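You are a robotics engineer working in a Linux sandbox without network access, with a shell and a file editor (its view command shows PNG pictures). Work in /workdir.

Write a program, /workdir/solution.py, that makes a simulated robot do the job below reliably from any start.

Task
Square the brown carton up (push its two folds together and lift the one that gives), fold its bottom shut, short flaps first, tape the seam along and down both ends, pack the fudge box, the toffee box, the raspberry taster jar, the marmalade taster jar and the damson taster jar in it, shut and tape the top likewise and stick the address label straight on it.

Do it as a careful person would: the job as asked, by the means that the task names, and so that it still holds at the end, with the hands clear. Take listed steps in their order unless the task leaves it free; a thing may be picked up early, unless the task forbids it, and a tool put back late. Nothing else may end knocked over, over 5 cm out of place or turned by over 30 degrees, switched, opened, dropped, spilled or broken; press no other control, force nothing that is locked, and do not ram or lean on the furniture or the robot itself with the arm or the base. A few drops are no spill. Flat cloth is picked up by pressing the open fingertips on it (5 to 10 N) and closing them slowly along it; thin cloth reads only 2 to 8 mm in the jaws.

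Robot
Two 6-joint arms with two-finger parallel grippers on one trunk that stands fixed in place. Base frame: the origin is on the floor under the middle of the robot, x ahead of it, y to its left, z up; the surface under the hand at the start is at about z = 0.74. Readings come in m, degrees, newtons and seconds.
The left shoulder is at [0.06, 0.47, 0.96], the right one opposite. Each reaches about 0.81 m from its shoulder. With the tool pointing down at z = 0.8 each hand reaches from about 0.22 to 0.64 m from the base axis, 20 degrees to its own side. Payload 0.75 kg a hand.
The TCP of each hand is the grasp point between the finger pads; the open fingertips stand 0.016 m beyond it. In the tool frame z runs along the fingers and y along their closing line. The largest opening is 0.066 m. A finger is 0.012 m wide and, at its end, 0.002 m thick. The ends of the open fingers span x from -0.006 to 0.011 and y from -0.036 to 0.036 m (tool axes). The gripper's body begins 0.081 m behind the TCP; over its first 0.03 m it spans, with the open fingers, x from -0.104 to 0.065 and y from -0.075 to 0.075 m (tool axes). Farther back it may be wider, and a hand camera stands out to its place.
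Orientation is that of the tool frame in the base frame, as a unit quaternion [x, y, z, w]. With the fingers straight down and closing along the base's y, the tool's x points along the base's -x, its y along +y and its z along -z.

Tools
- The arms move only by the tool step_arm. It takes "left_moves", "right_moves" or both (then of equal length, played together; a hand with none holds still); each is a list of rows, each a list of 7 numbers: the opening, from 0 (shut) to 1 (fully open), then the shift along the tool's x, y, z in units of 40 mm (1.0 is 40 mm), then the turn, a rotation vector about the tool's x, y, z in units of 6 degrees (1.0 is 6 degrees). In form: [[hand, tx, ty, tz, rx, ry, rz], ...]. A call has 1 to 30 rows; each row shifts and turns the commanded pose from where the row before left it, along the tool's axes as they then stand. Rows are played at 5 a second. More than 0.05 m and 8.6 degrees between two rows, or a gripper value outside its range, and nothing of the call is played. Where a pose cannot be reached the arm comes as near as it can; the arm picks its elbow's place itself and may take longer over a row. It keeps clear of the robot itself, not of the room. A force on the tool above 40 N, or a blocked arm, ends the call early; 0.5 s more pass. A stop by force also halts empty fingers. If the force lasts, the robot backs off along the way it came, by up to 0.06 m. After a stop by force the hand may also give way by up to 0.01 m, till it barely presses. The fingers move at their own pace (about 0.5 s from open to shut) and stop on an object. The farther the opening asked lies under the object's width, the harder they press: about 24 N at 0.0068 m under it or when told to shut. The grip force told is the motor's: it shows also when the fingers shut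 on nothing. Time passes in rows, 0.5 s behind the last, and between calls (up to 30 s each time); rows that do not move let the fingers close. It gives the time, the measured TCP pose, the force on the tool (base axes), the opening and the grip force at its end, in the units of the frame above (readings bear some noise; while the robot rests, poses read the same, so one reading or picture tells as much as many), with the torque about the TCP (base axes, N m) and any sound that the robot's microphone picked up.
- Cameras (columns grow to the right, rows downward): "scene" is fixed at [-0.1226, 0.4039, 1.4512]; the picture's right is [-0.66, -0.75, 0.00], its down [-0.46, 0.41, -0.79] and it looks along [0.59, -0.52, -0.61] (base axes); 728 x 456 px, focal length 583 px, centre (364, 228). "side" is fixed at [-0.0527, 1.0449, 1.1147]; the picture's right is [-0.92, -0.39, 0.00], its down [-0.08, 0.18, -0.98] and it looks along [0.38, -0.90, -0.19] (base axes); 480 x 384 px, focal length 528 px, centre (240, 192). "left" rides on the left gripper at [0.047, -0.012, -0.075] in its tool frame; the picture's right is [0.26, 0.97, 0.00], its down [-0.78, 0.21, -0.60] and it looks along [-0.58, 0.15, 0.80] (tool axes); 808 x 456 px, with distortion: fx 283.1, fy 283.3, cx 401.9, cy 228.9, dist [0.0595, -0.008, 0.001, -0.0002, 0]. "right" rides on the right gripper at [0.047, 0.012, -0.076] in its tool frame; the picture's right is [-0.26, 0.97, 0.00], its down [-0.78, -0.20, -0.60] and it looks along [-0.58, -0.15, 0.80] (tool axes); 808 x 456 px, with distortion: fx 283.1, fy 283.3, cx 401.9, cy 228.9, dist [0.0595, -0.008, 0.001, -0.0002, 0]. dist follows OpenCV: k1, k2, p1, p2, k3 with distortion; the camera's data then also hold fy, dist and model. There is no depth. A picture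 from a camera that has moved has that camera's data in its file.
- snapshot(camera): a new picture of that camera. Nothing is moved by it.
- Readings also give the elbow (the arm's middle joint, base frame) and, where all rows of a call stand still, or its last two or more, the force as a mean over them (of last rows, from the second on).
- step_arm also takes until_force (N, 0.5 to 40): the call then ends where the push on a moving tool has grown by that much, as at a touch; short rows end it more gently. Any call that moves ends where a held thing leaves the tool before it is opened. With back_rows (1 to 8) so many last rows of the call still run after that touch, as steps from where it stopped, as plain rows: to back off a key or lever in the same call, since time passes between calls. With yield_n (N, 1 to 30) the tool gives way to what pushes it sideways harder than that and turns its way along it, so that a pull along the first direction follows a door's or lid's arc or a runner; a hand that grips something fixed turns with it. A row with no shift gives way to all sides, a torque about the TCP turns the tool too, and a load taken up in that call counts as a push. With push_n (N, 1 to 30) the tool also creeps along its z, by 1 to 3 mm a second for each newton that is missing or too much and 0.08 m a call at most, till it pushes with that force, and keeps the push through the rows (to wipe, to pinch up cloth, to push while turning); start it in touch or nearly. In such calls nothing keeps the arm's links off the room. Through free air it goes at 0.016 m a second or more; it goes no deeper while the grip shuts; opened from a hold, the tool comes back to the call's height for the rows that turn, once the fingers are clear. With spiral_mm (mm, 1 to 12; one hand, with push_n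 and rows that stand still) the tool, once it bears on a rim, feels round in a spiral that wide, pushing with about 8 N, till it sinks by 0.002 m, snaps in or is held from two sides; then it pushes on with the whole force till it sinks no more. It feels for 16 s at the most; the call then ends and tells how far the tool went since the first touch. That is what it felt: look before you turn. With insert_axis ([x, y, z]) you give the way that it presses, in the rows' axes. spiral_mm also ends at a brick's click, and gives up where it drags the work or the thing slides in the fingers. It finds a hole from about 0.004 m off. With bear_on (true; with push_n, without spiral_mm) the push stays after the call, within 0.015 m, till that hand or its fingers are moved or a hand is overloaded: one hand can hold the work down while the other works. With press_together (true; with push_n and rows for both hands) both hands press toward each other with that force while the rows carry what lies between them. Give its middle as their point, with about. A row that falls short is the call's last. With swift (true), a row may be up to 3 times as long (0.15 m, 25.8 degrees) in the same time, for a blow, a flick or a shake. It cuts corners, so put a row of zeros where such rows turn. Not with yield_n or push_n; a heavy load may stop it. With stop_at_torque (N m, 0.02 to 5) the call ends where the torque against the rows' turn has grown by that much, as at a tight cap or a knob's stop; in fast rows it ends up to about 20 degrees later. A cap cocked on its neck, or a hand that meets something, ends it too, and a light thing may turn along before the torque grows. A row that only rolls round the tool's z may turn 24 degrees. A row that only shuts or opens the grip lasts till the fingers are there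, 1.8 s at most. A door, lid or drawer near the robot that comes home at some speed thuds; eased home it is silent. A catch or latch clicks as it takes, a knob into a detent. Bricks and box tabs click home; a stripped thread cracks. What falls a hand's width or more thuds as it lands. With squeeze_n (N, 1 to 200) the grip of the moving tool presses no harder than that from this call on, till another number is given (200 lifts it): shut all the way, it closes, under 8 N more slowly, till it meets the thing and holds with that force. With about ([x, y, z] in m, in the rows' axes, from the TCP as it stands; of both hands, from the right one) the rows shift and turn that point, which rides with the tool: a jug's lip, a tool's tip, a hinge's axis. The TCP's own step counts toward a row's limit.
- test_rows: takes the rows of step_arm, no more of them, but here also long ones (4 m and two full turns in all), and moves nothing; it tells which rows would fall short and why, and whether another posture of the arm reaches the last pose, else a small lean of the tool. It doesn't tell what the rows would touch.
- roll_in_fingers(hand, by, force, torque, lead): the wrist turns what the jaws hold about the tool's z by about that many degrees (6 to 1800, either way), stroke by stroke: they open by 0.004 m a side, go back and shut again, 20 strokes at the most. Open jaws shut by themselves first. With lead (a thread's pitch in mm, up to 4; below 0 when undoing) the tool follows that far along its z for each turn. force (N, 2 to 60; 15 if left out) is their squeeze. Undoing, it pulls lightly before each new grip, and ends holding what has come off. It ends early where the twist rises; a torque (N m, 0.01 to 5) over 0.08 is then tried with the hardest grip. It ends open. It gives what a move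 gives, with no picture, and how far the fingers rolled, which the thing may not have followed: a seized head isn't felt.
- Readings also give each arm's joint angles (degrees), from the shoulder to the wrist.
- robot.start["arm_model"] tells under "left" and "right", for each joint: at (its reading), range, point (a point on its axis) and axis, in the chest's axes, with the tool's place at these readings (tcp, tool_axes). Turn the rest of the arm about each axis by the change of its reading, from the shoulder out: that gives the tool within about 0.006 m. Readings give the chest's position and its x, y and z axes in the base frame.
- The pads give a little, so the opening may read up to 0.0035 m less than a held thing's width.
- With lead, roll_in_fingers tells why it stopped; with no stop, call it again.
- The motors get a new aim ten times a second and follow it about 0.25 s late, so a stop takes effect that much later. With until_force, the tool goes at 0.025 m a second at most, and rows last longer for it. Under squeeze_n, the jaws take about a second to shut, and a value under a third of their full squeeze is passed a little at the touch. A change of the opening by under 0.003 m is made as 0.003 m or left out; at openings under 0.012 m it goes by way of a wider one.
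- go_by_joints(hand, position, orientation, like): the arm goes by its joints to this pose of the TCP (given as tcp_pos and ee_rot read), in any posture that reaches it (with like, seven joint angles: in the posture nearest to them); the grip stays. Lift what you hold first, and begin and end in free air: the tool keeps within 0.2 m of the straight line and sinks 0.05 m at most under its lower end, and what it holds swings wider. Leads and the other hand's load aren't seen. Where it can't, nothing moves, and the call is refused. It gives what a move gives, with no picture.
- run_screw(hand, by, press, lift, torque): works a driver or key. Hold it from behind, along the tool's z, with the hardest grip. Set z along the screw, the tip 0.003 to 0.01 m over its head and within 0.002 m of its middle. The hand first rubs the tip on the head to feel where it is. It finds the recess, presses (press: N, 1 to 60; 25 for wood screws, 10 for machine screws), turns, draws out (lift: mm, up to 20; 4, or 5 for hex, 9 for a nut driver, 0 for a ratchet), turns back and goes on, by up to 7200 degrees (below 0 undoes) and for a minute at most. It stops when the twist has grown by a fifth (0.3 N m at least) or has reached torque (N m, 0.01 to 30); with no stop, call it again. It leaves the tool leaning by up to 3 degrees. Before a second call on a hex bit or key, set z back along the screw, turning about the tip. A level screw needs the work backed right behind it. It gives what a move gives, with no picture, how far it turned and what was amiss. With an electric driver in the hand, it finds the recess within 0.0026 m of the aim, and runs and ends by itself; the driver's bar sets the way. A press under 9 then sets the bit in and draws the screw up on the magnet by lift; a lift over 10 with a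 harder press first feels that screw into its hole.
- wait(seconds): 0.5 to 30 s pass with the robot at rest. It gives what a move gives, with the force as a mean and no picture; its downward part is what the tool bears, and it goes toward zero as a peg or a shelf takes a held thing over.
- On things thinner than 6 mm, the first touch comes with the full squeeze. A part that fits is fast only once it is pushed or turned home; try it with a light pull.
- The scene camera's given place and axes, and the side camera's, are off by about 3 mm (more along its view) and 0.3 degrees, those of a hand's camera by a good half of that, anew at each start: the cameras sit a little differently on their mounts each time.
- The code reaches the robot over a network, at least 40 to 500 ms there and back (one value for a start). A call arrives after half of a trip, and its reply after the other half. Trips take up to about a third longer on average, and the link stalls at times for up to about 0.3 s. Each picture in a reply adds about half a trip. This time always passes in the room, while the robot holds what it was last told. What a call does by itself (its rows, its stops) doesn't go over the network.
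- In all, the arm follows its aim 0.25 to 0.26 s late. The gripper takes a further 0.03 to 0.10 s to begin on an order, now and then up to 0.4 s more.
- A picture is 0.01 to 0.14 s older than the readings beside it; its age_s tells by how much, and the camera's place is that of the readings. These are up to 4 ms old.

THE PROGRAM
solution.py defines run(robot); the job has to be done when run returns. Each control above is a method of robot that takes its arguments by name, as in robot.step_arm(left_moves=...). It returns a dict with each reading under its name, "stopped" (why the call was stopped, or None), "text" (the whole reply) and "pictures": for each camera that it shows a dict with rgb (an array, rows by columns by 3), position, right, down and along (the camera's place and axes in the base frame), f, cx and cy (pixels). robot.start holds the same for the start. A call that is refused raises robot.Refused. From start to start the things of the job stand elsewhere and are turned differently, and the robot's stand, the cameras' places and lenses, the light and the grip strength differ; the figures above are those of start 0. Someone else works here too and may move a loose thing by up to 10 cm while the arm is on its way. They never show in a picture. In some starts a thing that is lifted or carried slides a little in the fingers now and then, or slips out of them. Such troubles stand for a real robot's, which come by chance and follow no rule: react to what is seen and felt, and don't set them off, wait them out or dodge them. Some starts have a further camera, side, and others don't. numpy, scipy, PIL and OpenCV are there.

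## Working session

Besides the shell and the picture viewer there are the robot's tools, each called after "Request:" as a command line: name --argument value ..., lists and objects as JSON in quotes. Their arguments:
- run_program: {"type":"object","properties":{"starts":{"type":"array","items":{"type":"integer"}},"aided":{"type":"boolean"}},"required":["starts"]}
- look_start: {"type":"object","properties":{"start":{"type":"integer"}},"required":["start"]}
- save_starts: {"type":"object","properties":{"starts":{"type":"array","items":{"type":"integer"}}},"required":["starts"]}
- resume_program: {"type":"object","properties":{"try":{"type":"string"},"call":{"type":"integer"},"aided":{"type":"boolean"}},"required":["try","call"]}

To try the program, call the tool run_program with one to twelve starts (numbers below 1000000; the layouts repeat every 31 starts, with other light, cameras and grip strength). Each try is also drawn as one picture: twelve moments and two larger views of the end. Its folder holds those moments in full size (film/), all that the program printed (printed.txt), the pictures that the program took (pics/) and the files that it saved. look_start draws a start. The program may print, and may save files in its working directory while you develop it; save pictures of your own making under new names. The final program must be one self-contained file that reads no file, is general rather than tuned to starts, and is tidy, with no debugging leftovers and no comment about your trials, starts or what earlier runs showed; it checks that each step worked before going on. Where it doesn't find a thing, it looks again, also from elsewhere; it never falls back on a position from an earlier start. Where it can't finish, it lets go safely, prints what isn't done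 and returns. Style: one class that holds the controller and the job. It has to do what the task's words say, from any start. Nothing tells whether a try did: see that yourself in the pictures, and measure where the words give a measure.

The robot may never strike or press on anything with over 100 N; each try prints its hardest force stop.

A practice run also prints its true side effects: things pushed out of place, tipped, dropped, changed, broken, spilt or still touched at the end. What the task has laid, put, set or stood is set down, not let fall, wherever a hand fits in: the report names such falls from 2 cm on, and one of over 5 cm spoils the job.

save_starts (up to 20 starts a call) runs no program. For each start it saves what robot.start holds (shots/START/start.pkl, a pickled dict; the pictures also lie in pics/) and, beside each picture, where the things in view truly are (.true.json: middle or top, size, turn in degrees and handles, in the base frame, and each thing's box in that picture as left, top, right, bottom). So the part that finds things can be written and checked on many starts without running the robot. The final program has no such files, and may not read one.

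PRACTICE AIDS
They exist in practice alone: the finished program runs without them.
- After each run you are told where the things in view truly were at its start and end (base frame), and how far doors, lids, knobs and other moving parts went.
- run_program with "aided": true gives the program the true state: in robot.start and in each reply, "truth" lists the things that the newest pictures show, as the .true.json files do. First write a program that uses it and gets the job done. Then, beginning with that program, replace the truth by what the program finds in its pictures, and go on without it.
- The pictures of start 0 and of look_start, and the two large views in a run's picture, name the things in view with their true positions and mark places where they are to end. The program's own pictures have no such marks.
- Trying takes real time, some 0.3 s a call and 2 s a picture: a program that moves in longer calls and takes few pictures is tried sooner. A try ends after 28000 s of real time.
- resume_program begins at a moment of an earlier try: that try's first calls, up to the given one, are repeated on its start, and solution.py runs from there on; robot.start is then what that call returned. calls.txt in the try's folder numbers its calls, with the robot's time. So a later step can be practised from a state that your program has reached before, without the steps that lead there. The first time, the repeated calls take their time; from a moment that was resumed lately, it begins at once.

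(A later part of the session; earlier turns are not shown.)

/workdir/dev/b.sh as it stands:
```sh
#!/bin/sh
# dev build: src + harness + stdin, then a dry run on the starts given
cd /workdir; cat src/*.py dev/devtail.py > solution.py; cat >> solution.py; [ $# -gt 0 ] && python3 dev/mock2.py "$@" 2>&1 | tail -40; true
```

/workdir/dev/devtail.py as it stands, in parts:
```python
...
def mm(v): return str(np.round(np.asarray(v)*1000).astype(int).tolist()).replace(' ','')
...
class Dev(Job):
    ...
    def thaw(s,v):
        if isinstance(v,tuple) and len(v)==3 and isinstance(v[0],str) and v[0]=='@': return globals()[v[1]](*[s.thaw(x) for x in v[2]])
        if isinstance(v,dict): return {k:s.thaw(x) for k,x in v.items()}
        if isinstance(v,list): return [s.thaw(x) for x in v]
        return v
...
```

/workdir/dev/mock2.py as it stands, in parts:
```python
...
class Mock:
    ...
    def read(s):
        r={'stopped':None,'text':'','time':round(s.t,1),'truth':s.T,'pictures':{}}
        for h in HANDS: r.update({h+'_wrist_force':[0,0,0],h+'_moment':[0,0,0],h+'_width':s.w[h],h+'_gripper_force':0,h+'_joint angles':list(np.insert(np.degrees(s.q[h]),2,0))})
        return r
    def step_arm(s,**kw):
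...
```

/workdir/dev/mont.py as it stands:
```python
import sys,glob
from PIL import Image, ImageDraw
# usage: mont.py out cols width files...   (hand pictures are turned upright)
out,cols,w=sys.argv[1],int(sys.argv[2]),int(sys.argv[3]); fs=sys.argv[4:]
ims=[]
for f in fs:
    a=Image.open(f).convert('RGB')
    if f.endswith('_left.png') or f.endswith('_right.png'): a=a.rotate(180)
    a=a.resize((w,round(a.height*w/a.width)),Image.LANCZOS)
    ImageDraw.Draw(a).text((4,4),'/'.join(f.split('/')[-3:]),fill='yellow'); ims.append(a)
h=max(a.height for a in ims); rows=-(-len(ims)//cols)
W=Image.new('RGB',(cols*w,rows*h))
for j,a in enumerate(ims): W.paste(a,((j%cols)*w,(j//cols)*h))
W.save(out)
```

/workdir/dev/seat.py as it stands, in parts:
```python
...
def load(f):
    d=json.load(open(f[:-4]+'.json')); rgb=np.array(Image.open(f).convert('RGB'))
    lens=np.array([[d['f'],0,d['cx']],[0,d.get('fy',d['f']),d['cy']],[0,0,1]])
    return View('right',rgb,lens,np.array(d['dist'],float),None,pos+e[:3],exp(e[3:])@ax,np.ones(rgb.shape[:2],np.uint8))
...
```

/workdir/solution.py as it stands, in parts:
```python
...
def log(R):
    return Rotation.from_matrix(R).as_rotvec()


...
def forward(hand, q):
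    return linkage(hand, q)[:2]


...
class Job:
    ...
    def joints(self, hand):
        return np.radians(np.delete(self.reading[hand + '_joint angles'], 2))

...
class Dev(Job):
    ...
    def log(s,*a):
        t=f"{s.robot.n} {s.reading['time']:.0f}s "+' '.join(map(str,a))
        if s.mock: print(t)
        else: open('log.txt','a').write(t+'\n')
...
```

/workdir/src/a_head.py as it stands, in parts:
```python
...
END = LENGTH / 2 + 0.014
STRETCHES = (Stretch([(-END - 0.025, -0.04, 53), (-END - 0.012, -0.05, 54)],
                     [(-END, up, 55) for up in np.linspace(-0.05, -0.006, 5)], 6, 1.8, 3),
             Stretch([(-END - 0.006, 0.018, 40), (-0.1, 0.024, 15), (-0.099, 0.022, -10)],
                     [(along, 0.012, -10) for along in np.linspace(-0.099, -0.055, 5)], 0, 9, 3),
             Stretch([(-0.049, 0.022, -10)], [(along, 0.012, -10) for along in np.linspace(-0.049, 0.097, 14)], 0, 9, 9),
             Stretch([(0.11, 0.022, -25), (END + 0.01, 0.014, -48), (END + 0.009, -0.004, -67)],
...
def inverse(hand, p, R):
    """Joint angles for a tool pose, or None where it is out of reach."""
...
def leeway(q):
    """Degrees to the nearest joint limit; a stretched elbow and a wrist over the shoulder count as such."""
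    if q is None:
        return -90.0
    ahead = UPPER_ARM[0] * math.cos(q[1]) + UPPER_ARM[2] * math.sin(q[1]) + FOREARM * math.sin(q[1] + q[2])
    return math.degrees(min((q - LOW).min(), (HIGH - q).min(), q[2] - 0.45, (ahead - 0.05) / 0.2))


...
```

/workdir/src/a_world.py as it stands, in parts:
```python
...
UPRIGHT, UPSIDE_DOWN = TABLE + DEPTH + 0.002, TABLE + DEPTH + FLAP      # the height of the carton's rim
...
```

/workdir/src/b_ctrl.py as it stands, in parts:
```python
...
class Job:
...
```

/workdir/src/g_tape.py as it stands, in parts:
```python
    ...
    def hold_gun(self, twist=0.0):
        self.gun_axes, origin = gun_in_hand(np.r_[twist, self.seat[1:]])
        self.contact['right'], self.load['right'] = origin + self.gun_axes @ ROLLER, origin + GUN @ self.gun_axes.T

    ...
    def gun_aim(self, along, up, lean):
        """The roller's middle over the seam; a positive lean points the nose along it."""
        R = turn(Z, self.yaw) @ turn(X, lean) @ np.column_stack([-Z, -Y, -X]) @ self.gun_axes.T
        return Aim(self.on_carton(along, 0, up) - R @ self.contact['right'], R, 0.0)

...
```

```bash
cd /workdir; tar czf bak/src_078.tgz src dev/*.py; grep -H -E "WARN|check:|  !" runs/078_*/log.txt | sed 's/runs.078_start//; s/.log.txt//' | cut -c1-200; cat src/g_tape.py
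```

```text
110:85 131s WARN find marmalade  moved[-8,3] q[0.22 0.57 1.74] err[-8,3] 0.0
110:930 1591s    ! stopped in row 3 (right hand): the force on the tool passed its limit at 40 N (the readings are from after the stop); the commanded pose is now the measured one
110:930 1593s WARN recover stretch 1 stopped in row 3 (right hand): the force on the tool passed its limit at 40 N (the readings are from after the stop); the commanded pose is now the measured one
110:936 1607s    ! heard: thud stopped in row 9 (right hand): the held thing left the tool; the commanded pose is now the measured one
110:936 1610s WARN recover stretch 1 stopped in row 9 (right hand): the held thing left the tool; the commanded pose is now the measured one
110:956 1638s WARN not found tape gun
110:956 1638s WARN failed 8 stretch 1 the tape gun is nowhere to be seen @ ['recover', 'locate', 'find', 'find']
116:133 227s WARN recover half the carton did not open
122:710 1247s   check: the flaps do not stand upright [2,-1,-1]w66 [-3,0,7]w66
122:710 1247s WARN recover bent flaps the flaps do not stand upright
122:947 1687s    ! stopped in row 3 (right hand): the force on the tool passed its limit at 40 N (the readings are from after the stop); the commanded pose is now the measured one
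122:947 1689s WARN recover stretch 1 stopped in row 3 (right hand): the force on the tool passed its limit at 40 N (the readings are from after the stop); the commanded pose is now the measured one
122:952 1696s    ! stopped in row 3 (right hand): the force on the tool passed its limit at 40 N (the readings are from after the stop); the commanded pose is now the measured one
122:952 1698s WARN failed 8 stretch 1 stopped in row 3 (right hand): the force on the tool passed its limit at 40 N (the readings are from after the stop); the commanded pose is now the measured one @
138:932 1318s    ! stopped in row 1 (left hand): the force on the tool passed its limit at 40 N (the readings are from after the stop); the commanded pose is now the measured one
138:932 1319s WARN recover at label stopped in row 1 (left hand): the force on the tool passed its limit at 40 N (the readings are from after the stop); the commanded pose is now the measured one

    # ---------------------------------------------------------------- taping

    def hold_gun(self, twist=0.0):
        self.gun_axes, origin = gun_in_hand(np.r_[twist, self.seat[1:]])
        self.contact['right'], self.load['right'] = origin + self.gun_axes @ ROLLER, origin + GUN @ self.gun_axes.T

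    def see_gun(self):
        """Measures by the hand's own camera how the gun lies in the fingers; tells whether it can be used so."""
        self.check_gun()
        (view,), (p, R) = self.pictures('right'), self.pose('right')
        view = view._replace(position=R.T @ (view.position - p), axes=R.T @ view.axes, clear=np.ones_like(view.clear))
        model, doubt = raised(MODELS['tape gun'], -GUN_MIDDLE), np.array([5, 0, 1, 100, 5]) * 1e-4
        fits = [refine([view], model, gun_in_hand, np.array([0, droop, slide, 0, 0.0]), (16, 8, 3), doubt)
                for droop in (0, 8) for slide in (-8, 0, 8)]
        self.seat, edges = max(fits, key=lambda pair: pair[1])
        self.debug('seat', self.seat.round(1), round(edges, 2))
        self.hold_gun()
        return edges > 0.15 and -6 < self.seat[1] < 14 and self.seat[2] > -20

    def check_gun(self):
        self.check(0.019 < self.width('right') < 0.029, 'the tape gun is not in the fingers')

    def over_gun(self, up, grip):
        """The hand above the gun's place. It tilts as it rises, or its wrist would come straight."""
        home = self.gun_home
        return Aim(home.p + Z * up, turn(np.cross(Z, home.p - shoulder('right')), -up * 130) @ home.R, grip)

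    @staticmethod
    def gun_grasp(place, yaw):
        tool = frame([sin(GUN_TILT), 0, -cos(GUN_TILT)], x=X)
        grasps = [Aim(np.r_[place, GUN_MIDDLE] + turn(Z, yaw) @ HANDLE, turn(Z, yaw + askew) @ tool, 0.9) for askew in (0, -3, 3, -6, -9, 6)]
        return max(grasps, key=lambda aim: min(6, leeway(inverse('right', aim.p, aim.R))))

    def take_gun(self):
        for _ in range(4):
            for up in (0.07, 0.035):
                self.gun_home = self.gun_grasp(*self.places['tape gun'])
                self.travel(right=self.over_gun(up, 1.0))
                if self.locate('tape gun', 'right', from_here=True) > 0.012:
                    break
            else:
                break
        self.gun_home, self.gun_place = self.gun_grasp(*self.places['tape gun']), self.gun_place or self.places['tape gun']
        self.travel(right=self.over_gun(0.035, 0.9))
        self.move(0.08, right=self.gun_home)
        self.settle('right')
        self.grip('right', 0)
        self.check_gun()
        self.held['right'], self.gun_width, self.seat = 'tape gun', self.width('right'), np.zeros(5)
        self.hold_gun()
        self.move(0.08, right=self.over_gun(0.08, 0.0))
        self.mark('gun taken')

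    def gun_aim(self, along, up, lean):
        """The roller's middle over the seam; a positive lean points the nose along it."""
        R = turn(Z, self.yaw) @ turn(X, lean) @ np.column_stack([-Z, -Y, -X]) @ self.gun_axes.T
        return Aim(self.on_carton(along, 0, up) - R @ self.contact['right'], R, 0.0)

    def dab(self, stretch, harder):
        """Presses the roller on place after place; rolled under load, the gun would slip.

        It still twists a little, and prises the jaws apart by as much."""
        normal, across = self.way(np.sign(stretch.along), 0, 0) if stretch.along else -Z, self.way(0, 1, 0)
        press, sense, sunk, aside = self.way(stretch.along, 0, -stretch.down) * harder, -1 if stretch.along < 0 else 1, 0.0, 0.0
        for place in stretch.places:
            for _ in range(3):
                aim = shifted(self.gun_aim(*place), normal * sunk + across * aside, push=press / 12)
                self.move(0.05, hold=2, right=[aim, aim, aim._replace(push=press)])
                self.note(place)
                self.check_gun()
                meant = aim.p + aim.R @ self.contact['right'] - across * aside
                self.hold_gun(sense * 6.5 * max(0.0, (self.width('right') - self.gun_width) * 1000 - 0.1) ** 0.72)
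                astray = self.point('right', self.contact['right']) - meant
                sunk, aside = np.clip(sunk + astray @ normal, -0.015, 0.01), np.clip(aside - astray @ across / 2, -0.012, 0.012)
                self.move(right=aim)
                if abs(astray @ normal) < 0.004 and abs(astray[2]) < 0.009:
                    break
        self.move(0.05, right=shifted(self.aim['right'], -normal * 0.008, push=(0, 0, 0)))

    def tape_stretch(self, stretch):
        """Dabs until the tape has been heard to come off the roll as often as it should."""
        self.move(0.05, right=[self.gun_aim(*place) for place in stretch.way])
        for harder in (1, 1.15, 1.3):
            self.check(self.see_gun(), 'the tape gun has slipped in the fingers')
            self.move(0.05, right=self.gun_aim(*stretch.way[-1]))
            self.settle('right')
            self.rips = 0
            self.dab(stretch, harder)
            self.debug('rips', self.rips, 'of', stretch.rips)
            if self.rips >= stretch.rips - (harder > 1.2):
                return
        self.return_gun()
        raise Mishap('the tape does not stick')

    def hold_flaps(self, aim):
        self.held['left'], self.weight = 'flaps', aim
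        self.move(0.08, left=aim)

    def beside_seam(self, force=0.0):
        return self.push_aim('far', 90, 0.02, 0.03, self.tool(32, 10, 0), 0.0, force)

    def step_aside(self):
        """The left hand leaves the seam, which the tape now holds, and steadies the carton by its far flap."""
        left, beside = self.weight._replace(push=(0, 0, 0)), self.beside_seam()
        self.move(left=[left, shifted(left, self.way(0.03, 0, 0.04)), shifted(left, self.way(0.03, 0.08, 0.04)), shifted(beside, Z * 0.04), beside])
        self.hold_flaps(self.beside_seam(10))

    def tape_on(self):
        """Tapes the stretches that are left: up the first end, along the top and down the last end."""
        self.hold_flaps(self.weight)
        if self.held['right'] and not self.see_gun():
            self.return_gun()
        if not self.held['right']:
            self.take_gun()
            self.check(self.see_gun(), 'the tape gun has slipped in the fingers')
        along, up, lean = self.untaped[0].way[0]
        self.travel(right=self.gun_aim(along, up + 0.025 * (up > 0), lean))
        while self.untaped:
            if len(self.untaped) == 2 and self.weight.grip:
                self.step_aside()
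            self.tape_stretch(self.untaped[0])
            self.mark(f'stretch {len(self.untaped)}')
            self.untaped.pop(0)

    def return_gun(self):
        """Lays the gun down where it was; its nose touches first, and it turns level in the fingers."""
        if not self.held['right']:
            self.take_gun()
        self.gun_home = self.gun_grasp(*self.gun_place)
        self.travel(right=self.over_gun(0.08, 0.0))
        self.see_gun()
        slid = self.gun_home.R @ self.gun_axes @ X * self.seat[2] / 1000 * [1, 1, 0]
        self.move(0.08, right=shifted(self.over_gun(0.04, 0.0), slid))
        self.settle('right')
        self.move(0.03, right=shifted(self.gun_home, slid, grip=0.0), hold=2)
        self.mark('gun down')
        self.let_go('right', 0.8)
        self.record('tape gun', *self.gun_place)
        self.move(0.08, right=self.over_gun(0.07, 1.0))
        self.check(self.locate('tape gun', 'right', from_here=True) < 0.03, 'the tape gun is not in its place')

    def tape(self):
        try:
            self.attempt(self.tape_on, 4)
            self.move(0.08, right=[self.gun_aim(*place) for place in ((END + 0.02, -0.02, -50), (END + 0.035, 0.04, -15), (0.1, 0.08, 0))])
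            self.hold_gun()
        finally:
            self.held['left'] = None
        left = self.weight._replace(push=(0, 0, 0))
        self.move(left=[left, shifted(left, self.way(0, 0.02, 0.06))])

    def taped_share(self):
        """How much of the seam the tape is seen to cover; its colour is deeper than the board's."""
        views = self.locate_carton()
        points = [[self.on_carton(along, across, 0.002) for along in np.linspace(-0.095, 0.095, 12)] for across in (-0.01, 0.01, -0.05, 0.05)]
        saturation = top_view(views, np.array(points))[1]
        return np.mean(saturation[:2].min(0) - saturation[2:].max(0) > 0.1)

    def seal(self):
        """Folds the upper flaps shut, unless tape holds them already, and tapes what is left of the seam."""
        if self.held['right']:
            self.return_gun()
        share = self.taped_share() if self.flaps['far'] == 90 else 0
        if share < 0.15:
            self.locate_carton(*LONG)
            self.shut()
            self.untaped, self.weight = list(STRETCHES), self.aim['left']
            self.mark('seal')
        elif self.untaped or share < 0.7:
            self.travel(left=shifted(self.beside_seam(), Z * 0.04))
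            self.untaped, self.weight = self.untaped or list(STRETCHES), self.beside_seam(10)
        if self.untaped:
            self.tape()
        self.attempt(self.return_gun)
        self.check(self.taped_share() >= 0.7, 'the tape does not cover the seam')
        self.mark('taped')
```

```bash
cd /workdir; for s in 110 122; do echo == $s; cut -c1-210 runs/078_start$s/log.txt | tail -16; tail -32 runs/078_start$s/calls.txt | cut -c1-110 | head -24; done
```

```text
== 110
844 1442s rips 4 of 3
845 1442s stretch 3 l[316,-56,847] b[9,-4,1] r[415,-126,863] b[1,0,-1] w21.8 | bt=90 ft=90 lb=90 lt=90 w=88 rt=90 c[413,-35,792] y-41 t90 RIP......RIP........RIP....SNAP,RIP
850 1452s seat [-0.1  8.9 -9.1  0.3 -1.7] 0.37
880 1510s rips 9 of 9
881 1510s stretch 2 l[385,-28,845] b[-2,-6,4] r[294,-32,858] b[1,-1,2] w21.8 | bt=90 fb=90 ft=90 lb=90 lt=90 w=88 rt=90 c[415,-37,792] y-41 t90 RIP....RIP....RIP..RIP....RIP..RIP....RIP..RIP....RIP
884 1518s seat [  0.2   4.7 -16.3  -0.6   1. ] 0.32
899 1541s rips 1 of 3
901 1542s seat [-5.3  9.4 -1.7  0.6 -0.8] 0.19
928 1591s rips 5 of 3
929 1591s stretch 1 l[385,-28,845] b[-2,-6,4] r[268,-3,793] b[-1,0,2] w23.4 | bt=90 fb=90 ft=90 lb=90 lt=90 w=88 rt=90 c[415,-36,792] y-41 t90 RIP................RIP..RIP..RIP....RIP......SNAP,RIP
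930 1591s    ! stopped in row 3 (right hand): the force on the tool passed its limit at 40 N (the readings are from after the stop); the commanded pose is now the measured one
930 1593s WARN recover stretch 1 stopped in row 3 (right hand): the force on the tool passed its limit at 40 N (the readings are from after the stop); the commanded pose is now the measured one
936 1607s    ! heard: thud stopped in row 9 (right hand): the held thing left the tool; the commanded pose is now the measured one
936 1610s WARN recover stretch 1 stopped in row 9 (right hand): the held thing left the tool; the commanded pose is now the measured one
956 1638s WARN not found tape gun
956 1638s WARN failed 8 stretch 1 the tape gun is nowhere to be seen @ ['recover', 'locate', 'find', 'find']
928 1591.2 s step_arm
929 1591.5 s snapshot
930 1593.1 s step_arm
931 1593.5 s snapshot
932 1595.3 s step_arm
933 1597.3 s step_arm
934 1599.3 s step_arm
935 1607.0 s step_arm
936 1610.1 s step_arm
937 1610.6 s snapshot
938 1612.2 s step_arm
939 1614.2 s step_arm
940 1615.9 s step_arm
941 1617.9 s step_arm
942 1620.4 s step_arm
943 1621.5 s step_arm
944 1621.8 s snapshot
945 1622.3 s snapshot
946 1622.8 s snapshot
947 1627.3 s step_arm
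948 1628.3 s step_arm
949 1628.7 s snapshot
950 1629.2 s snapshot
951 1629.7 s snapshot
== 122
828 1459s stretch 4 l[315,-58,848] b[9,-2,0] r[466,-169,835] b[1,4,2] w21.8 | bt=90 ft=90 lb=90 lt=90 w=88 rt=90 c[413,-33,792] y-41 t90 RIP......SNAP,RIP..RIP......RIP..RIP
831 1467s seat [ 0.9  8.8  3.5 -0.  -4.9] 0.35
845 1494s rips 3 of 3
846 1494s stretch 3 l[316,-57,847] b[9,-2,1] r[410,-131,859] b[3,3,5] w21.8 | bt=90 ft=90 lb=90 lt=90 w=88 rt=90 c[413,-33,792] y-41 t90 RIP....RIP....RIP
851 1504s seat [ 0.9  8.4  1.9 -0.1 -4.1] 0.37
884 1568s rips 8 of 9
886 1570s seat [ 0.5  8.6  2.7 -0.  -4.4] 0.32
918 1641s rips 9 of 9
919 1641s stretch 2 l[380,-31,846] b[2,-2,3] r[296,-34,858] b[-2,-1,5] w21.8 | bt=90 fb=90 ft=90 lb=90 lt=90 w=88 rt=90 c[413,-32,792] y-41 t90 RIP....RIP..RIP....RIP..RIP....RIP..RIP....RIP......SNAP...RIP..RI
922 1648s seat [ 0.4  8.3  2.4 -0.8 -4.6] 0.35
945 1687s rips 8 of 3
946 1687s stretch 1 l[380,-31,846] b[2,-2,3] r[273,-7,790] b[-2,0,5] w23.4 | bt=90 fb=90 ft=90 lb=90 lt=90 w=87 rt=90 c[413,-32,792] y-41 t90 RIP..RIP..RIP....RIP..RIP..RIP..SNAP,RIP..RIP
947 1687s    ! stopped in row 3 (right hand): the force on the tool passed its limit at 40 N (the readings are from after the stop); the commanded pose is now the measured one
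947 1689s WARN recover stretch 1 stopped in row 3 (right hand): the force on the tool passed its limit at 40 N (the readings are from after the stop); the commanded pose is now the measured one
952 1696s    ! stopped in row 3 (right hand): the force on the tool passed its limit at 40 N (the readings are from after the stop); the commanded pose is now the measured one
952 1698s WARN failed 8 stretch 1 stopped in row 3 (right hand): the force on the tool passed its limit at 40 N (the readings are from after the stop); the commanded pose is now the measured one @ ['return_gun'
924 1652.5 s step_arm
925 1653.8 s step_arm
926 1655.2 s step_arm
927 1657.2 s step_arm
928 1658.7 s step_arm
929 1660.9 s step_arm
930 1662.2 s step_arm
931 1664.3 s step_arm
932 1665.6 s step_arm
933 1667.7 s step_arm
934 1669.0 s step_arm
935 1671.1 s step_arm
936 1672.4 s step_arm
937 1674.5 s step_arm
938 1676.0 s step_arm
939 1678.1 s step_arm
940 1679.4 s step_arm
941 1681.5 s step_arm
942 1682.8 s step_arm
943 1684.9 s step_arm
944 1686.1 s step_arm
945 1687.2 s step_arm
946 1687.6 s snapshot
947 1689.2 s step_arm
```

```bash
cd /workdir; cat dev/pic.py; ls runs/078_start110 | head -30 | tr '\n' ' '; ls runs/078_start110/pics | tail -30 | tr '\n' ' '; echo; for d in runs/07[78]_*; do echo -n "${d#runs/} "; grep -B1 "stretch 1 l" $d/log.txt | awk '/rips/{printf "%s ",$4} /stretch 1 l/{printf "%s %s %s | ", $7,$8,$9}'; echo; done
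```

```text
"""pic.py RUN call[:cam] ... -> file names of the last picture taken at or before each call"""
import sys,glob,os
run=sys.argv[1]; L=[l.split() for l in open(f'/workdir/runs/{run}/calls.txt') if l[0].isdigit()]
files=sorted(glob.glob(f'/workdir/runs/{run}/pics/*.png'),key=lambda f:int(os.path.basename(f).split('_')[0]))
snaps=[int(l[0]) for l in L if l[-1]=='snapshot'][-len(files):]; files=files[-len(snaps):]
for a in sys.argv[2:]:
    c,_,cam=a.partition(':'); print([f for s,f in zip(snaps,files) if s<=int(c) and f.endswith((cam or 'scene')+'.png')][-1])
1.ck 2.ck 3.ck 4.ck 5.ck 6.ck 7.ck 8.ck calls.txt film film.png find0043.views find0048.views find0066.views find0076.views find0080.views find0085.views find0089.views find0094.views find0116.views find0121.views find0141.views find0149.views find0153.views find0160.views find0181.views find0189.views find0212.views find0234.views find0248.views 950_scene.json 950_scene.png 952_scene.json 952_scene.png 958_scene.json 958_scene.png 965_left.json 965_left.png 966_right.json 966_right.png 967_scene.json 967_scene.png 970_left.json 970_left.png 971_right.json 971_right.png 972_scene.json 972_scene.png 975_left.json 975_left.png 976_right.json 976_right.png 977_scene.json 977_scene.png 978_scene.json 978_scene.png 979_left.json 979_left.png 980_right.json 980_right.png 
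077_start100 3 r[273,-10,872] b[-1,0,-3] w22.5 | 4 r[273,-7,796] b[-1,0,-1] w22.0 | 
077_start103 3 r[272,-14,866] b[0,1,3] w22.3 | 4 r[270,-8,796] b[-1,-1,-1] w22.1 | 
077_start104 3 r[274,-12,870] b[0,0,-1] w22.4 | 9 r[271,-9,792] b[1,-3,3] w23.2 | 
077_start107 
077_start109 3 r[273,-9,875] b[0,-1,-6] w22.2 | 5 r[275,-10,797] b[2,0,-2] w22.2 | 
077_start117 6 r[277,-12,872] b[2,-1,-6] w22.9 | 7 r[273,-7,798] b[-1,0,-3] w22.6 | 
077_start118 6 r[268,-7,869] b[1,0,0] w23.5 | 5 r[264,-7,797] b[2,-3,-5] w23.0 | 
077_start120 
077_start93 5 r[269,-10,864] b[2,2,5] w22.4 | 6 r[276,-10,790] b[-2,2,5] w23.2 | 
077_start97 3 r[275,-16,873] b[1,0,-6] w23.6 | 4 r[268,-7,792] b[1,-1,0] w23.6 | 
078_start110 3 r[268,-15,869] b[1,1,0] w23.0 | 5 r[268,-3,793] b[-1,0,2] w23.4 | 
078_start111 3 r[267,-9,869] b[1,-2,-3] w22.4 | 7 r[274,-5,796] b[-1,-1,-1] w22.4 | 
078_start114 3 r[277,-12,872] b[-1,0,-3] w22.2 | 5 r[276,-5,796] b[0,-2,-1] w22.2 | 
078_start115 3 r[268,-5,873] b[2,-4,-5] w22.0 | 9 r[273,-10,795] b[-1,1,0] w22.4 | 
078_start116 6 r[270,-6,871] b[-1,-1,-4] w22.6 | 7 r[274,-12,797] b[1,1,-2] w22.2 | 
078_start119 3 r[274,-11,873] b[-1,0,-4] w23.0 | 5 r[271,-11,795] b[-1,-1,-2] w23.0 | 
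078_start122 5 r[273,-13,869] b[1,-1,-2] w22.7 | 8 r[273,-7,790] b[-2,0,5] w23.4 | 
078_start123 5 r[263,-7,868] b[2,0,1] w22.3 | 4 r[271,-12,794] b[0,0,1] w22.1 | 
078_start138 4 r[273,-13,867] b[2,2,2] w22.6 | 5 r[272,-10,796] b[-2,-1,-1] w22.3 | 
078_start151 3 r[274,-7,871] b[-1,-2,-2] w24.3 | 3 r[268,-2,797] b[1,-4,-4] w23.5 | 
```

```bash
cd /workdir; python3 dev/mont.py pics/a.png 2 640 $(python3 dev/pic.py 078_start110 929 931 937 957) $(python3 dev/pic.py 078_start122 946 948); cat > /tmp/q.py <<'EOF'
exec(''.join(open(f'/workdir/src/{f}').read() for f in sorted(__import__('os').listdir('/workdir/src')) if f.endswith('.py')))
exec(open('/workdir/dev/devtail.py').read())
import pickle
class R: pass
for run in ('078_start110','078_start122','078_start111'):
    d=pickle.load(open(f'/workdir/runs/{run}/8.ck','rb')); j=Job.__new__(Dev)
    for k,v in d.items(): setattr(j,k,j.thaw(v))
    print(run,np.degrees(j.offset['right']).round(1))
    for top in (UPSIDE_DOWN,UPRIGHT):
        j.rim=np.r_[0.364,-0.092,top]; j.yaw=49; j.seat=np.array([0,8.5,2,0,-4.]); j.hold_gun()
        for place in [STRETCHES[3].places[0],STRETCHES[3].places[-1],(END + 0.02, -0.02, -50), (END + 0.035, 0.04, -15), (0.1, 0.08, 0)]:
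            a=j.gun_aim(*place); q=inverse('right',a.p,a.R); print('  ',np.round(place,3),mm(a.p),np.degrees(q).round(0),round(leeway(q)))
    if run=='078_start110': break
EOF
python3 /tmp/q.py
```

```text
078_start110 [ 1.2 -0.4  0.6 -2.8  0.9 -0.2]
   [  0.119  -0.004 -67.48 ] [164,99,1016] [ 99.  50.  46. -73.  94.  23.] 16
   [  0.119  -0.048 -61.76 ] [172,92,987] [ 98.  47.  55. -69.  89.  32.] 19
   [  0.139  -0.02  -50.   ] [177,87,1042] [ 96.  39.  54. -61.  87.  31.] 27
   [  0.154   0.04  -15.   ] [245,28,1145] [ 81.  15.  65. -33.  71.  29.] 39
   [0.1  0.08 0.  ] [323,-39,1182] [62.  5. 70. -9. 65. 14.] 44
   [  0.119  -0.004 -67.48 ] [164,99,942] [ 99.  55.  52. -72.  91.  33.] 11
   [  0.119  -0.048 -61.76 ] [172,92,913] [ 98.  53.  59. -69.  86.  41.] 13
   [  0.139  -0.02  -50.   ] [177,87,968] [ 96.  42.  63. -62.  81.  41.] 24
   [  0.154   0.04  -15.   ] [245,28,1071] [ 81.  14.  80. -37.  59.  38.] 49
   [0.1  0.08 0.  ] [323,-39,1108] [ 62.   3.  87. -11.  50.  17.] 40
```

View /workdir/pics/a.png

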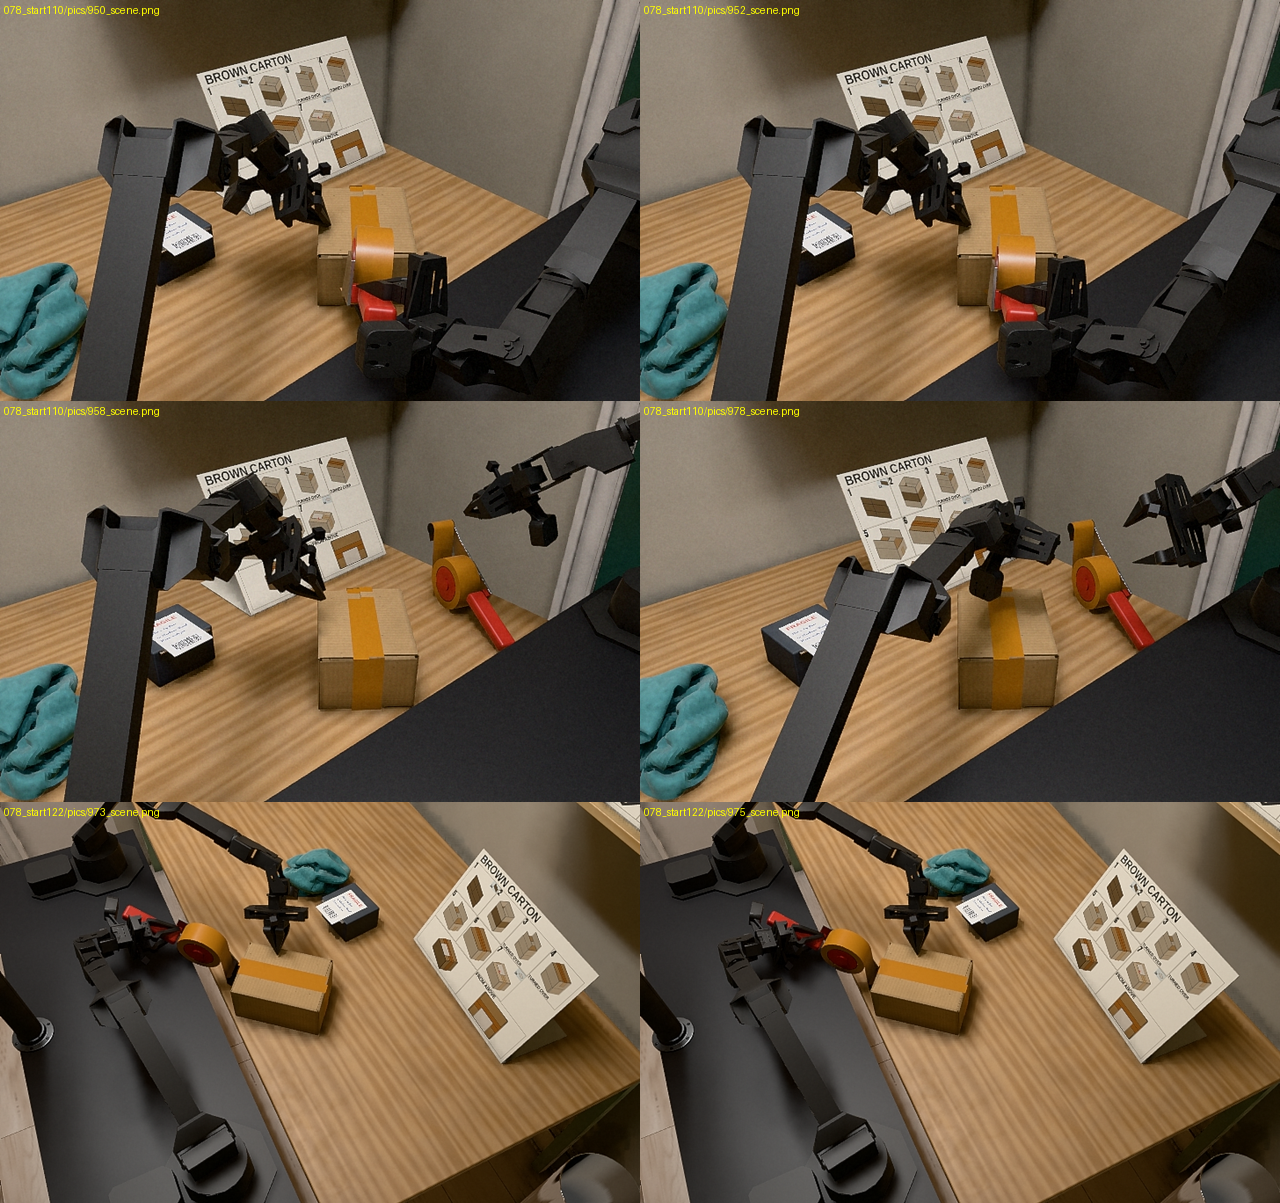

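```bash
cd /workdir; grep -H -E "left the tool|gun (has slipped|is not)" runs/0[5-7]*/log.txt | grep -E "recover|failed" | sed 's/runs.//; s/.log.txt//; s/the commanded pose.*//' | cut -c1-150; echo; for d in runs/07[78]_*; do echo -n "${d#runs/} "; grep " seat " $d/log.txt | sed 's/\[/ /; s/\]/ /' | awk '{printf "%d/%d ",$5,$6}'; echo; done
cat > /tmp/x.py <<'EOF'
def run(robot):
    d=Dev(robot,ck='078_start122/8'); h='right'
    q=d.joints(h); cmd=q.copy(); print(np.degrees(q).round(1), d.reading['right_wrist_force'])
    def go(dq,n,tag):
        nonlocal cmd
        rows=[]
        for k in range(n):
            c=cmd+np.radians(dq)/n; (p0,R0),(p1,R1)=forward(h,cmd),forward(h,c); cmd=c
            rows.append([0,*(R0.T@(p1-p0)/0.04),*(np.degrees(log(R0.T@R1))/6)])
        r=robot.step_arm(right_moves=rows); d.reading=r; q=d.joints(h); F=np.array(r['right_wrist_force'])
        print(tag,dq,'q',np.degrees(q).round(1),'lag',np.degrees(cmd-q).round(2),'F',F,round(np.linalg.norm(F)),r['stopped'] and 'STOP')
        if r['stopped']: cmd=q.copy()
    go([0,-2,0,0,0,0],3,'a'); go([0,0,2,0,0,0],3,'b'); go([0,0.7,0,0,0,0],2,'c'); go([0,0,-0.5,0,0,0],2,'d')
    go([0,-3,0,0,0,0],1,'e'); go([0,0,-2,0,0,0],3,'f'); go([0,0,0,2,0,0],3,'g'); go([0,0,0,0,-2,0],3,'h'); go([2,0,0,0,0,0],3,'i');go([-2,0,0,0,0,0],3,'i2')
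    go([0,-3,3,0,0,0],10,'j'); go([0,-3,3,0,0,0],2,'k'); go([0,-3,3,0,3,0],2,'l'); go([0,-3,3,3,-3,0],2,'m'); go([0,-3,3,-3,-3,0],2,'n')
    go([0,-5,5,0,0,0],2,'o'); go([0,-5,5,0,0,0],2,'p');go([0,2,-2,0,0,0],2,'q')
EOF
export OMP_NUM_THREADS=1 OPENBLAS_NUM_THREADS=1; sh dev/b.sh < /tmp/x.py; python3 -m py_compile solution.py
```

```text
068_start0:521 825s WARN recover packed stopped in row 4 (left hand): the held thing left the tool; 
068_start0:552 860s WARN recover picked stopped in row 1 (left hand): the held thing left the tool; 
071_start24:431 546s WARN recover set stopped in row 5 (left hand): the held thing left the tool; 
075_start24:642 938s WARN recover packed stopped in row 4 (left hand): the held thing left the tool; 
075_start24:855 1229s WARN recover gun taken the tape gun has slipped in the fingers
075_start9:417 624s WARN recover stretch 2 the tape gun has slipped in the fingers
076_start42:73 97s WARN recover set stopped in row 4 (left hand): the held thing left the tool; 
077_start104:735 1144s WARN recover gun taken the tape gun has slipped in the fingers
077_start117:900 1284s WARN recover stretch 2 the tape gun has slipped in the fingers
077_start118:887 1217s WARN recover stretch 2 the tape gun has slipped in the fingers
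078_start110:936 1610s WARN recover stretch 1 stopped in row 9 (right hand): the held thing left the tool; 

077_start100 -1/-1 0/0 -1/-1 0/-1 0/-1 -1/-5 -1/-1 -2/-3 -1/-2 -2/-2 -1/-2 1/-1 
077_start103 7/-1 8/-2 8/-1 9/-1 9/-1 6/-5 10/-1 10/-3 10/-1 10/-1 10/-1 13/-4 
077_start104 -1/1 0/1 0/0 -1/0 -6/-2 -5/-4 -7/-7 -6/-7 -6/-6 2/-5 9/-3 8/-3 8/-2 2/-5 11/-4 4/-7 
077_start107 
077_start109 0/0 1/0 0/0 1/-1 1/0 8/0 -2/-1 -1/-2 -1/-1 -1/-2 0/-2 9/-1 
077_start117 0/0 8/0 7/1 8/0 8/0 2/-4 8/0 -5/-3 12/0 12/2 -3/-4 -8/-10 -8/-11 10/-6 0/-1 4/-1 0/-10 
077_start118 5/0 9/0 9/0 9/0 9/1 3/-6 1/0 1/-2 2/-2 2/-3 6/-6 8/5 15/-1 5/-13 0/0 8/0 8/0 
077_start120 
077_start93 -3/-3 -2/-1 0/-1 -3/-3 0/-1 0/-1 0/-1 -2/-4 -1/-7 7/-2 9/-2 8/-4 8/-4 5/-6 1/-9 
077_start97 8/-1 8/-2 8/0 8/-1 8/-1 6/-4 1/-7 8/0 8/0 8/0 8/0 8/-1 9/-1 
078_start110 9/0 10/-3 10/0 9/-2 9/-2 10/-2 6/-6 7/-5 9/-5 9/-6 8/-9 4/-16 9/-1 
078_start111 6/0 7/0 7/0 8/0 9/0 10/-1 -2/4 -1/4 -2/4 -2/3 -1/4 1/3 
078_start114 5/3 7/2 6/3 8/2 8/3 9/1 -3/-1 -2/0 -2/0 -1/0 0/0 4/-1 
078_start115 -2/0 -1/1 -2/1 -1/1 -1/1 -3/0 0/0 0/1 0/0 0/1 1/1 2/1 9/1 
078_start116 -1/0 -1/0 -1/0 -1/0 0/0 6/0 -3/-2 -3/-2 -2/-2 -3/-3 -2/-2 0/-1 
078_start119 9/0 10/-1 10/-1 9/-1 10/0 10/-2 2/2 2/2 2/0 2/2 3/1 9/0 
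078_start122 8/-1 9/-1 8/-1 8/0 8/0 8/-1 7/-1 8/2 8/2 8/3 8/1 8/2 8/2 
078_start123 -1/1 10/1 10/1 9/0 10/0 9/1 -2/0 -1/1 0/0 2/-2 2/-5 -1/-9 
078_start138 -3/1 -1/1 -2/1 -1/1 0/1 2/0 -2/0 -1/0 0/0 0/0 1/0 9/0 
078_start151 8/0 9/0 9/0 8/0 9/-5 7/-7 9/0 10/-1 9/-1 9/-1 8/-1 4/-7 
```

Request:
resume_program --try "078_start122" --call 946 --aided true

```text
start 122: the program ran to its end; ended at 1714 s after 18 calls; force stops 0; side effects: jam carton front top is still touched; parcel gun is still touched; picture: runs/079_start122/film.png
truly, at the start (base frame, m): brown carton middle [0.37, -0.161, 0.742], turned -86.0 degrees; fudge box middle [0.649, -0.124, 0.754], turned -129.0 degrees; brown carton inside top [0.326, -0.164, 0.818], turned -86.0 degrees; toffee box middle [0.638, -0.302, 0.757], turned -175.0 degrees; raspberry taster jar middle [0.337, 0.133, 0.761], turned 63.0 degrees; marmalade taster jar middle [0.433, 0.071, 0.761], turned -90.0 degrees; damson taster jar middle [0.561, -0.084, 0.761], turned 20.0 degrees; address label middle [0.599, 0.073, 0.815], turned -82.0 degrees; brown carton back wall middle [0.381, -0.311, 0.751], turned to 178.0 degrees (shut 90.0, open 0.0); brown carton back top flap middle [0.47, -0.304, 0.751], turned to 0.0 degrees (shut 90.0, open 0.0); brown carton right wall middle [0.383, -0.341, 0.744], turned to 2.0 degrees (shut 90.0, open 0.0); brown carton back bottom flap middle [0.293, -0.317, 0.751], turned to 0.0 degrees (shut 90.0, open 0.0); brown carton right bottom flap middle [0.299, -0.347, 0.744], turned to -0.0 degrees (shut 90.0, open 0.0); brown carton left wall middle [0.368, -0.131, 0.748], turned to 2.0 degrees (shut 90.0, open 0.0); brown carton front top flap middle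 [0.459, -0.155, 0.742], turned to 0.0 degrees (shut 90.0, open 0.0); brown carton left top flap middle [0.453, -0.125, 0.748], turned to 0.0 degrees (shut 90.0, open 0.0)
truly, at the end (base frame, m): brown carton middle [0.414, -0.02, 0.792], turned -31.0 degrees; fudge box middle [0.441, -0.112, 0.761], turned -121.0 degrees; brown carton inside top [0.374, -0.086, 0.748], turned -31.0 degrees; toffee box middle [0.32, -0.038, 0.764], turned -120.0 degrees; raspberry taster jar middle [0.364, -0.134, 0.766], turned 151.0 degrees; marmalade taster jar middle [0.369, -0.079, 0.766], turned 1.0 degrees; damson taster jar middle [0.415, -0.054, 0.767], turned 67.0 degrees; address label middle [0.599, 0.073, 0.815], turned -82.0 degrees; brown carton front top flap middle [0.394, -0.053, 0.843], turned to 90.3 degrees (shut 90.0, open 0.0); red tape gun middle [0.161, -0.035, 0.897], turned -26.0 degrees; brown carton left top flap middle [0.319, -0.051, 0.839], turned to 90.0 degrees (shut 90.0, open 0.0); brown carton back top flap middle [0.36, -0.122, 0.843], turned to 90.0 degrees (shut 90.0, open 0.0); brown carton left wall middle [0.286, -0.033, 0.792], turned to 87.4 degrees (shut 90.0, open 0.0); brown carton right top flap middle [0.435, -0.124, 0.839], turned to 90.0 degrees (shut 90.0, open 0.0); brown carton front bottom flap middle [0.394, -0.053, 0.742], turned to 90.0 degrees (shut 90.0, open 0.0); brown carton left bottom flap middle [0.319, -0.051, 0.745], turned to 89.7 degrees (shut 90.0, open 0.0)
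truly, parts that move: brown carton back wall turns from 90 (shut) to 0 (open) degrees: 178 at the start, 45 to 178 on the way, 92.4 at the end; brown carton back top flap turns from 90 (shut) to 0 (open) degrees: 0 at the start, -90.7 to 90.3 on the way, 90 at the end; brown carton right wall turns from 90 (shut) to 0 (open) degrees: 2 at the start, 2 to 135 on the way, 87.6 at the end; brown carton back bottom flap turns from 90 (shut) to 0 (open) degrees: 0 at the start, -1.5 to 90.3 on the way, 90 at the end; brown carton right bottom flap turns from 90 (shut) to 0 (open) degrees: -0 at the start, -0 to 132.8 on the way, 89.7 at the end; brown carton left wall turns from 90 (shut) to 0 (open) degrees: 2 at the start, 2 to 135 on the way, 87.4 at the end; brown carton front top flap turns from 90 (shut) to 0 (open) degrees: 0 at the start, -92.8 to 90.3 on the way, 90.3 at the end; brown carton left top flap turns from 90 (shut) to 0 (open) degrees: 0 at the start, 0 to 135.1 on the way, 90 at the end
[ 14.7 -15.6 100.8   0.   86.4  14.5] [2.4, 0.9, -1.8]
a [0, -2, 0, 0, 0, 0] q [ 99.8  59.2  56.2 -77.1  92.5  42.2] lag [-85.1 -76.8  44.6  77.1  -6.1 -27.7] F [ -1.3  16.6 -10.2] 20 None
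b [0, 0, 2, 0, 0, 0] q [ 99.7  58.9  56.7 -76.7  92.8  42.6] lag [-85.  -76.5  46.1  76.7  -6.4 -28.1] F [ -2.6  21.4 -11. ] 24 None
c [0, 0.7, 0, 0, 0, 0] q [ 99.2  58.9  56.2 -76.6  93.4  42.5] lag [-84.5 -75.8  46.6  76.6  -7.  -28. ] F [ 2.1 -9.2 -3.6] 10 None
d [0, 0, -0.5, 0, 0, 0] q [ 99.2  58.8  55.9 -76.5  93.4  42.1] lag [-84.5 -75.7  46.4  76.5  -7.  -27.6] F [-0.8  1.9 -5.2] 6 None
e [0, -3, 0, 0, 0, 0] q [100.2  56.7  61.3 -77.1  91.9  44.2] lag [-85.5 -76.6  41.   77.1  -5.5 -29.7] F [ -2.1  20.3 -11.1] 23 None
f [0, 0, -2, 0, 0, 0] q [101.1  56.4  61.3 -77.5  91.3  43.7] lag [-86.4 -76.3  39.   77.5  -4.9 -29.2] F [ 0.7  1.5 -8. ] 8 None
g [0, 0, 0, 2, 0, 0] q [101.3  56.4  61.  -76.7  90.4  43.6] lag [-86.6 -76.3  39.3  78.7  -4.  -29.1] F [ 0.5  3.9 -6.2] 7 None
h [0, 0, 0, 0, -2, 0] q [101.4  56.4  61.  -76.7  88.9  43.3] lag [-86.7 -76.3  39.3  78.7  -4.5 -28.8] F [-0.5  5.3 -6.6] 8 None
i [2, 0, 0, 0, 0, 0] q [101.4  56.3  61.1 -76.7  88.3  42.7] lag [-84.7 -76.2  39.2  78.7  -3.9 -28.2] F [ 0.2  5.8 -2.2] 6 None
i2 [-2, 0, 0, 0, 0, 0] q [101.4  56.3  61.1 -76.9  88.5  43.5] lag [-86.7 -76.2  39.2  78.9  -4.1 -29. ] F [ 1.9  2.  -6.5] 7 None
j [0, -3, 3, 0, 0, 0] q [101.9  53.4  67.2 -77.3  88.   47.2] lag [-87.2 -76.3  36.1  79.3  -3.6 -32.7] F [ -2.   18.9 -10.6] 22 None
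k [0, -3, 3, 0, 0, 0] q [102.8  50.2  73.3 -77.3  87.4  50.7] lag [-88.1 -76.1  33.   79.3  -3.  -36.2] F [-4.7 18.6 -9.5] 21 None
l [0, -3, 3, 0, 3, 0] q [104.3  47.1  78.7 -76.2  88.2  55.3] lag [-89.6 -76.   30.6  78.2  -0.8 -40.8] F [-6.  18.6 -7.9] 21 None
m [0, -3, 3, 3, -3, 0] q [104.5  44.2  83.4 -76.4  84.4  55.8] lag [-89.8 -76.1  28.9  81.4  -0.  -41.3] F [-7.2 17.5  0.5] 19 None
n [0, -3, 3, -3, -3, 0] q [105.1  42.2  88.7 -80.4  83.   61.1] lag [-90.4 -77.1  26.6  82.4  -1.6 -46.6] F [-8.2 16.5 -5.6] 19 None
o [0, -5, 5, 0, 0, 0] q [105.1  38.7  95.8 -81.5  82.3  65.1] lag [-90.4 -78.6  24.5  83.5  -0.9 -50.6] F [-9.  17.5 -1.7] 20 None
p [0, -5, 5, 0, 0, 0] q [105.1  35.  102.7 -83.   81.2  69.6] lag [-90.4 -79.9  22.6  85.    0.2 -55.1] F [-8.9 18.7  0.8] 21 None
q [0, 2, -2, 0, 0, 0] q [104.8  35.5 101.4 -81.8  81.4  67.7] lag [-90.1 -78.4  21.9  83.8  -0.  -53.2] F [-2.4 -3.7  6.3] 8 None
```

```bash
cd /workdir; cat > /tmp/x.py <<'EOF'
def run(robot):
    d=Dev(robot,ck='078_start122/8'); h='right'; d.reading=robot.start
    q=d.joints(h); cmd=q.copy(); print(np.degrees(q).round(1), d.reading['right_wrist_force'])
    def go(dq,n,tag):
        nonlocal cmd
        rows=[]
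        for k in range(n):
            c=cmd+np.radians(dq)/n; (p0,R0),(p1,R1)=forward(h,cmd),forward(h,c); cmd=c
            rows.append([0,*(R0.T@(p1-p0)/0.04),*(np.degrees(log(R0.T@R1))/6)])
        r=robot.step_arm(right_moves=rows); d.reading=r; q=d.joints(h); F=np.array(r['right_wrist_force'])
        print(tag,dq,n,'q',np.degrees(q).round(1)[1:3],'lag',np.degrees(cmd-q).round(1),'F',F.round(),round(np.linalg.norm(F)),r['stopped'] and 'STOP')
        if r['stopped']: cmd=q.copy()
    go([0,-2,0,0,0,0],3,'a'); go([0,0,2,0,0,0],6,'b'); go([0,0.7,0,0,0,0],2,'c'); go([0,0,-2,0,0,0],2,'d')
    go([0,-3,0,0,0,0],1,'e'); go([0,0,0,2,0,0],3,'g'); go([0,0,0,0,-2,0],3,'h'); go([-2,0,0,0,0,0],3,'i')
    go([0,-2,2,0,0,0],10,'j'); go([0,2,-2,0,0,0],10,'j2'); go([0,-2,2,0,0,0],4,'k'); go([0,2,-2,0,0,0],4,'k2'); go([0,-4,4,0,0,0],2,'l'); go([0,4,-4,0,0,0],6,'l2')
    go([0,-8,4,0,0,0],3,'m'); go([0,-8,4,0,0,0],3,'n')
EOF
export OMP_NUM_THREADS=1 OPENBLAS_NUM_THREADS=1; sh dev/b.sh < /tmp/x.py; python3 -m py_compile solution.py
```

```text
(no output)
```

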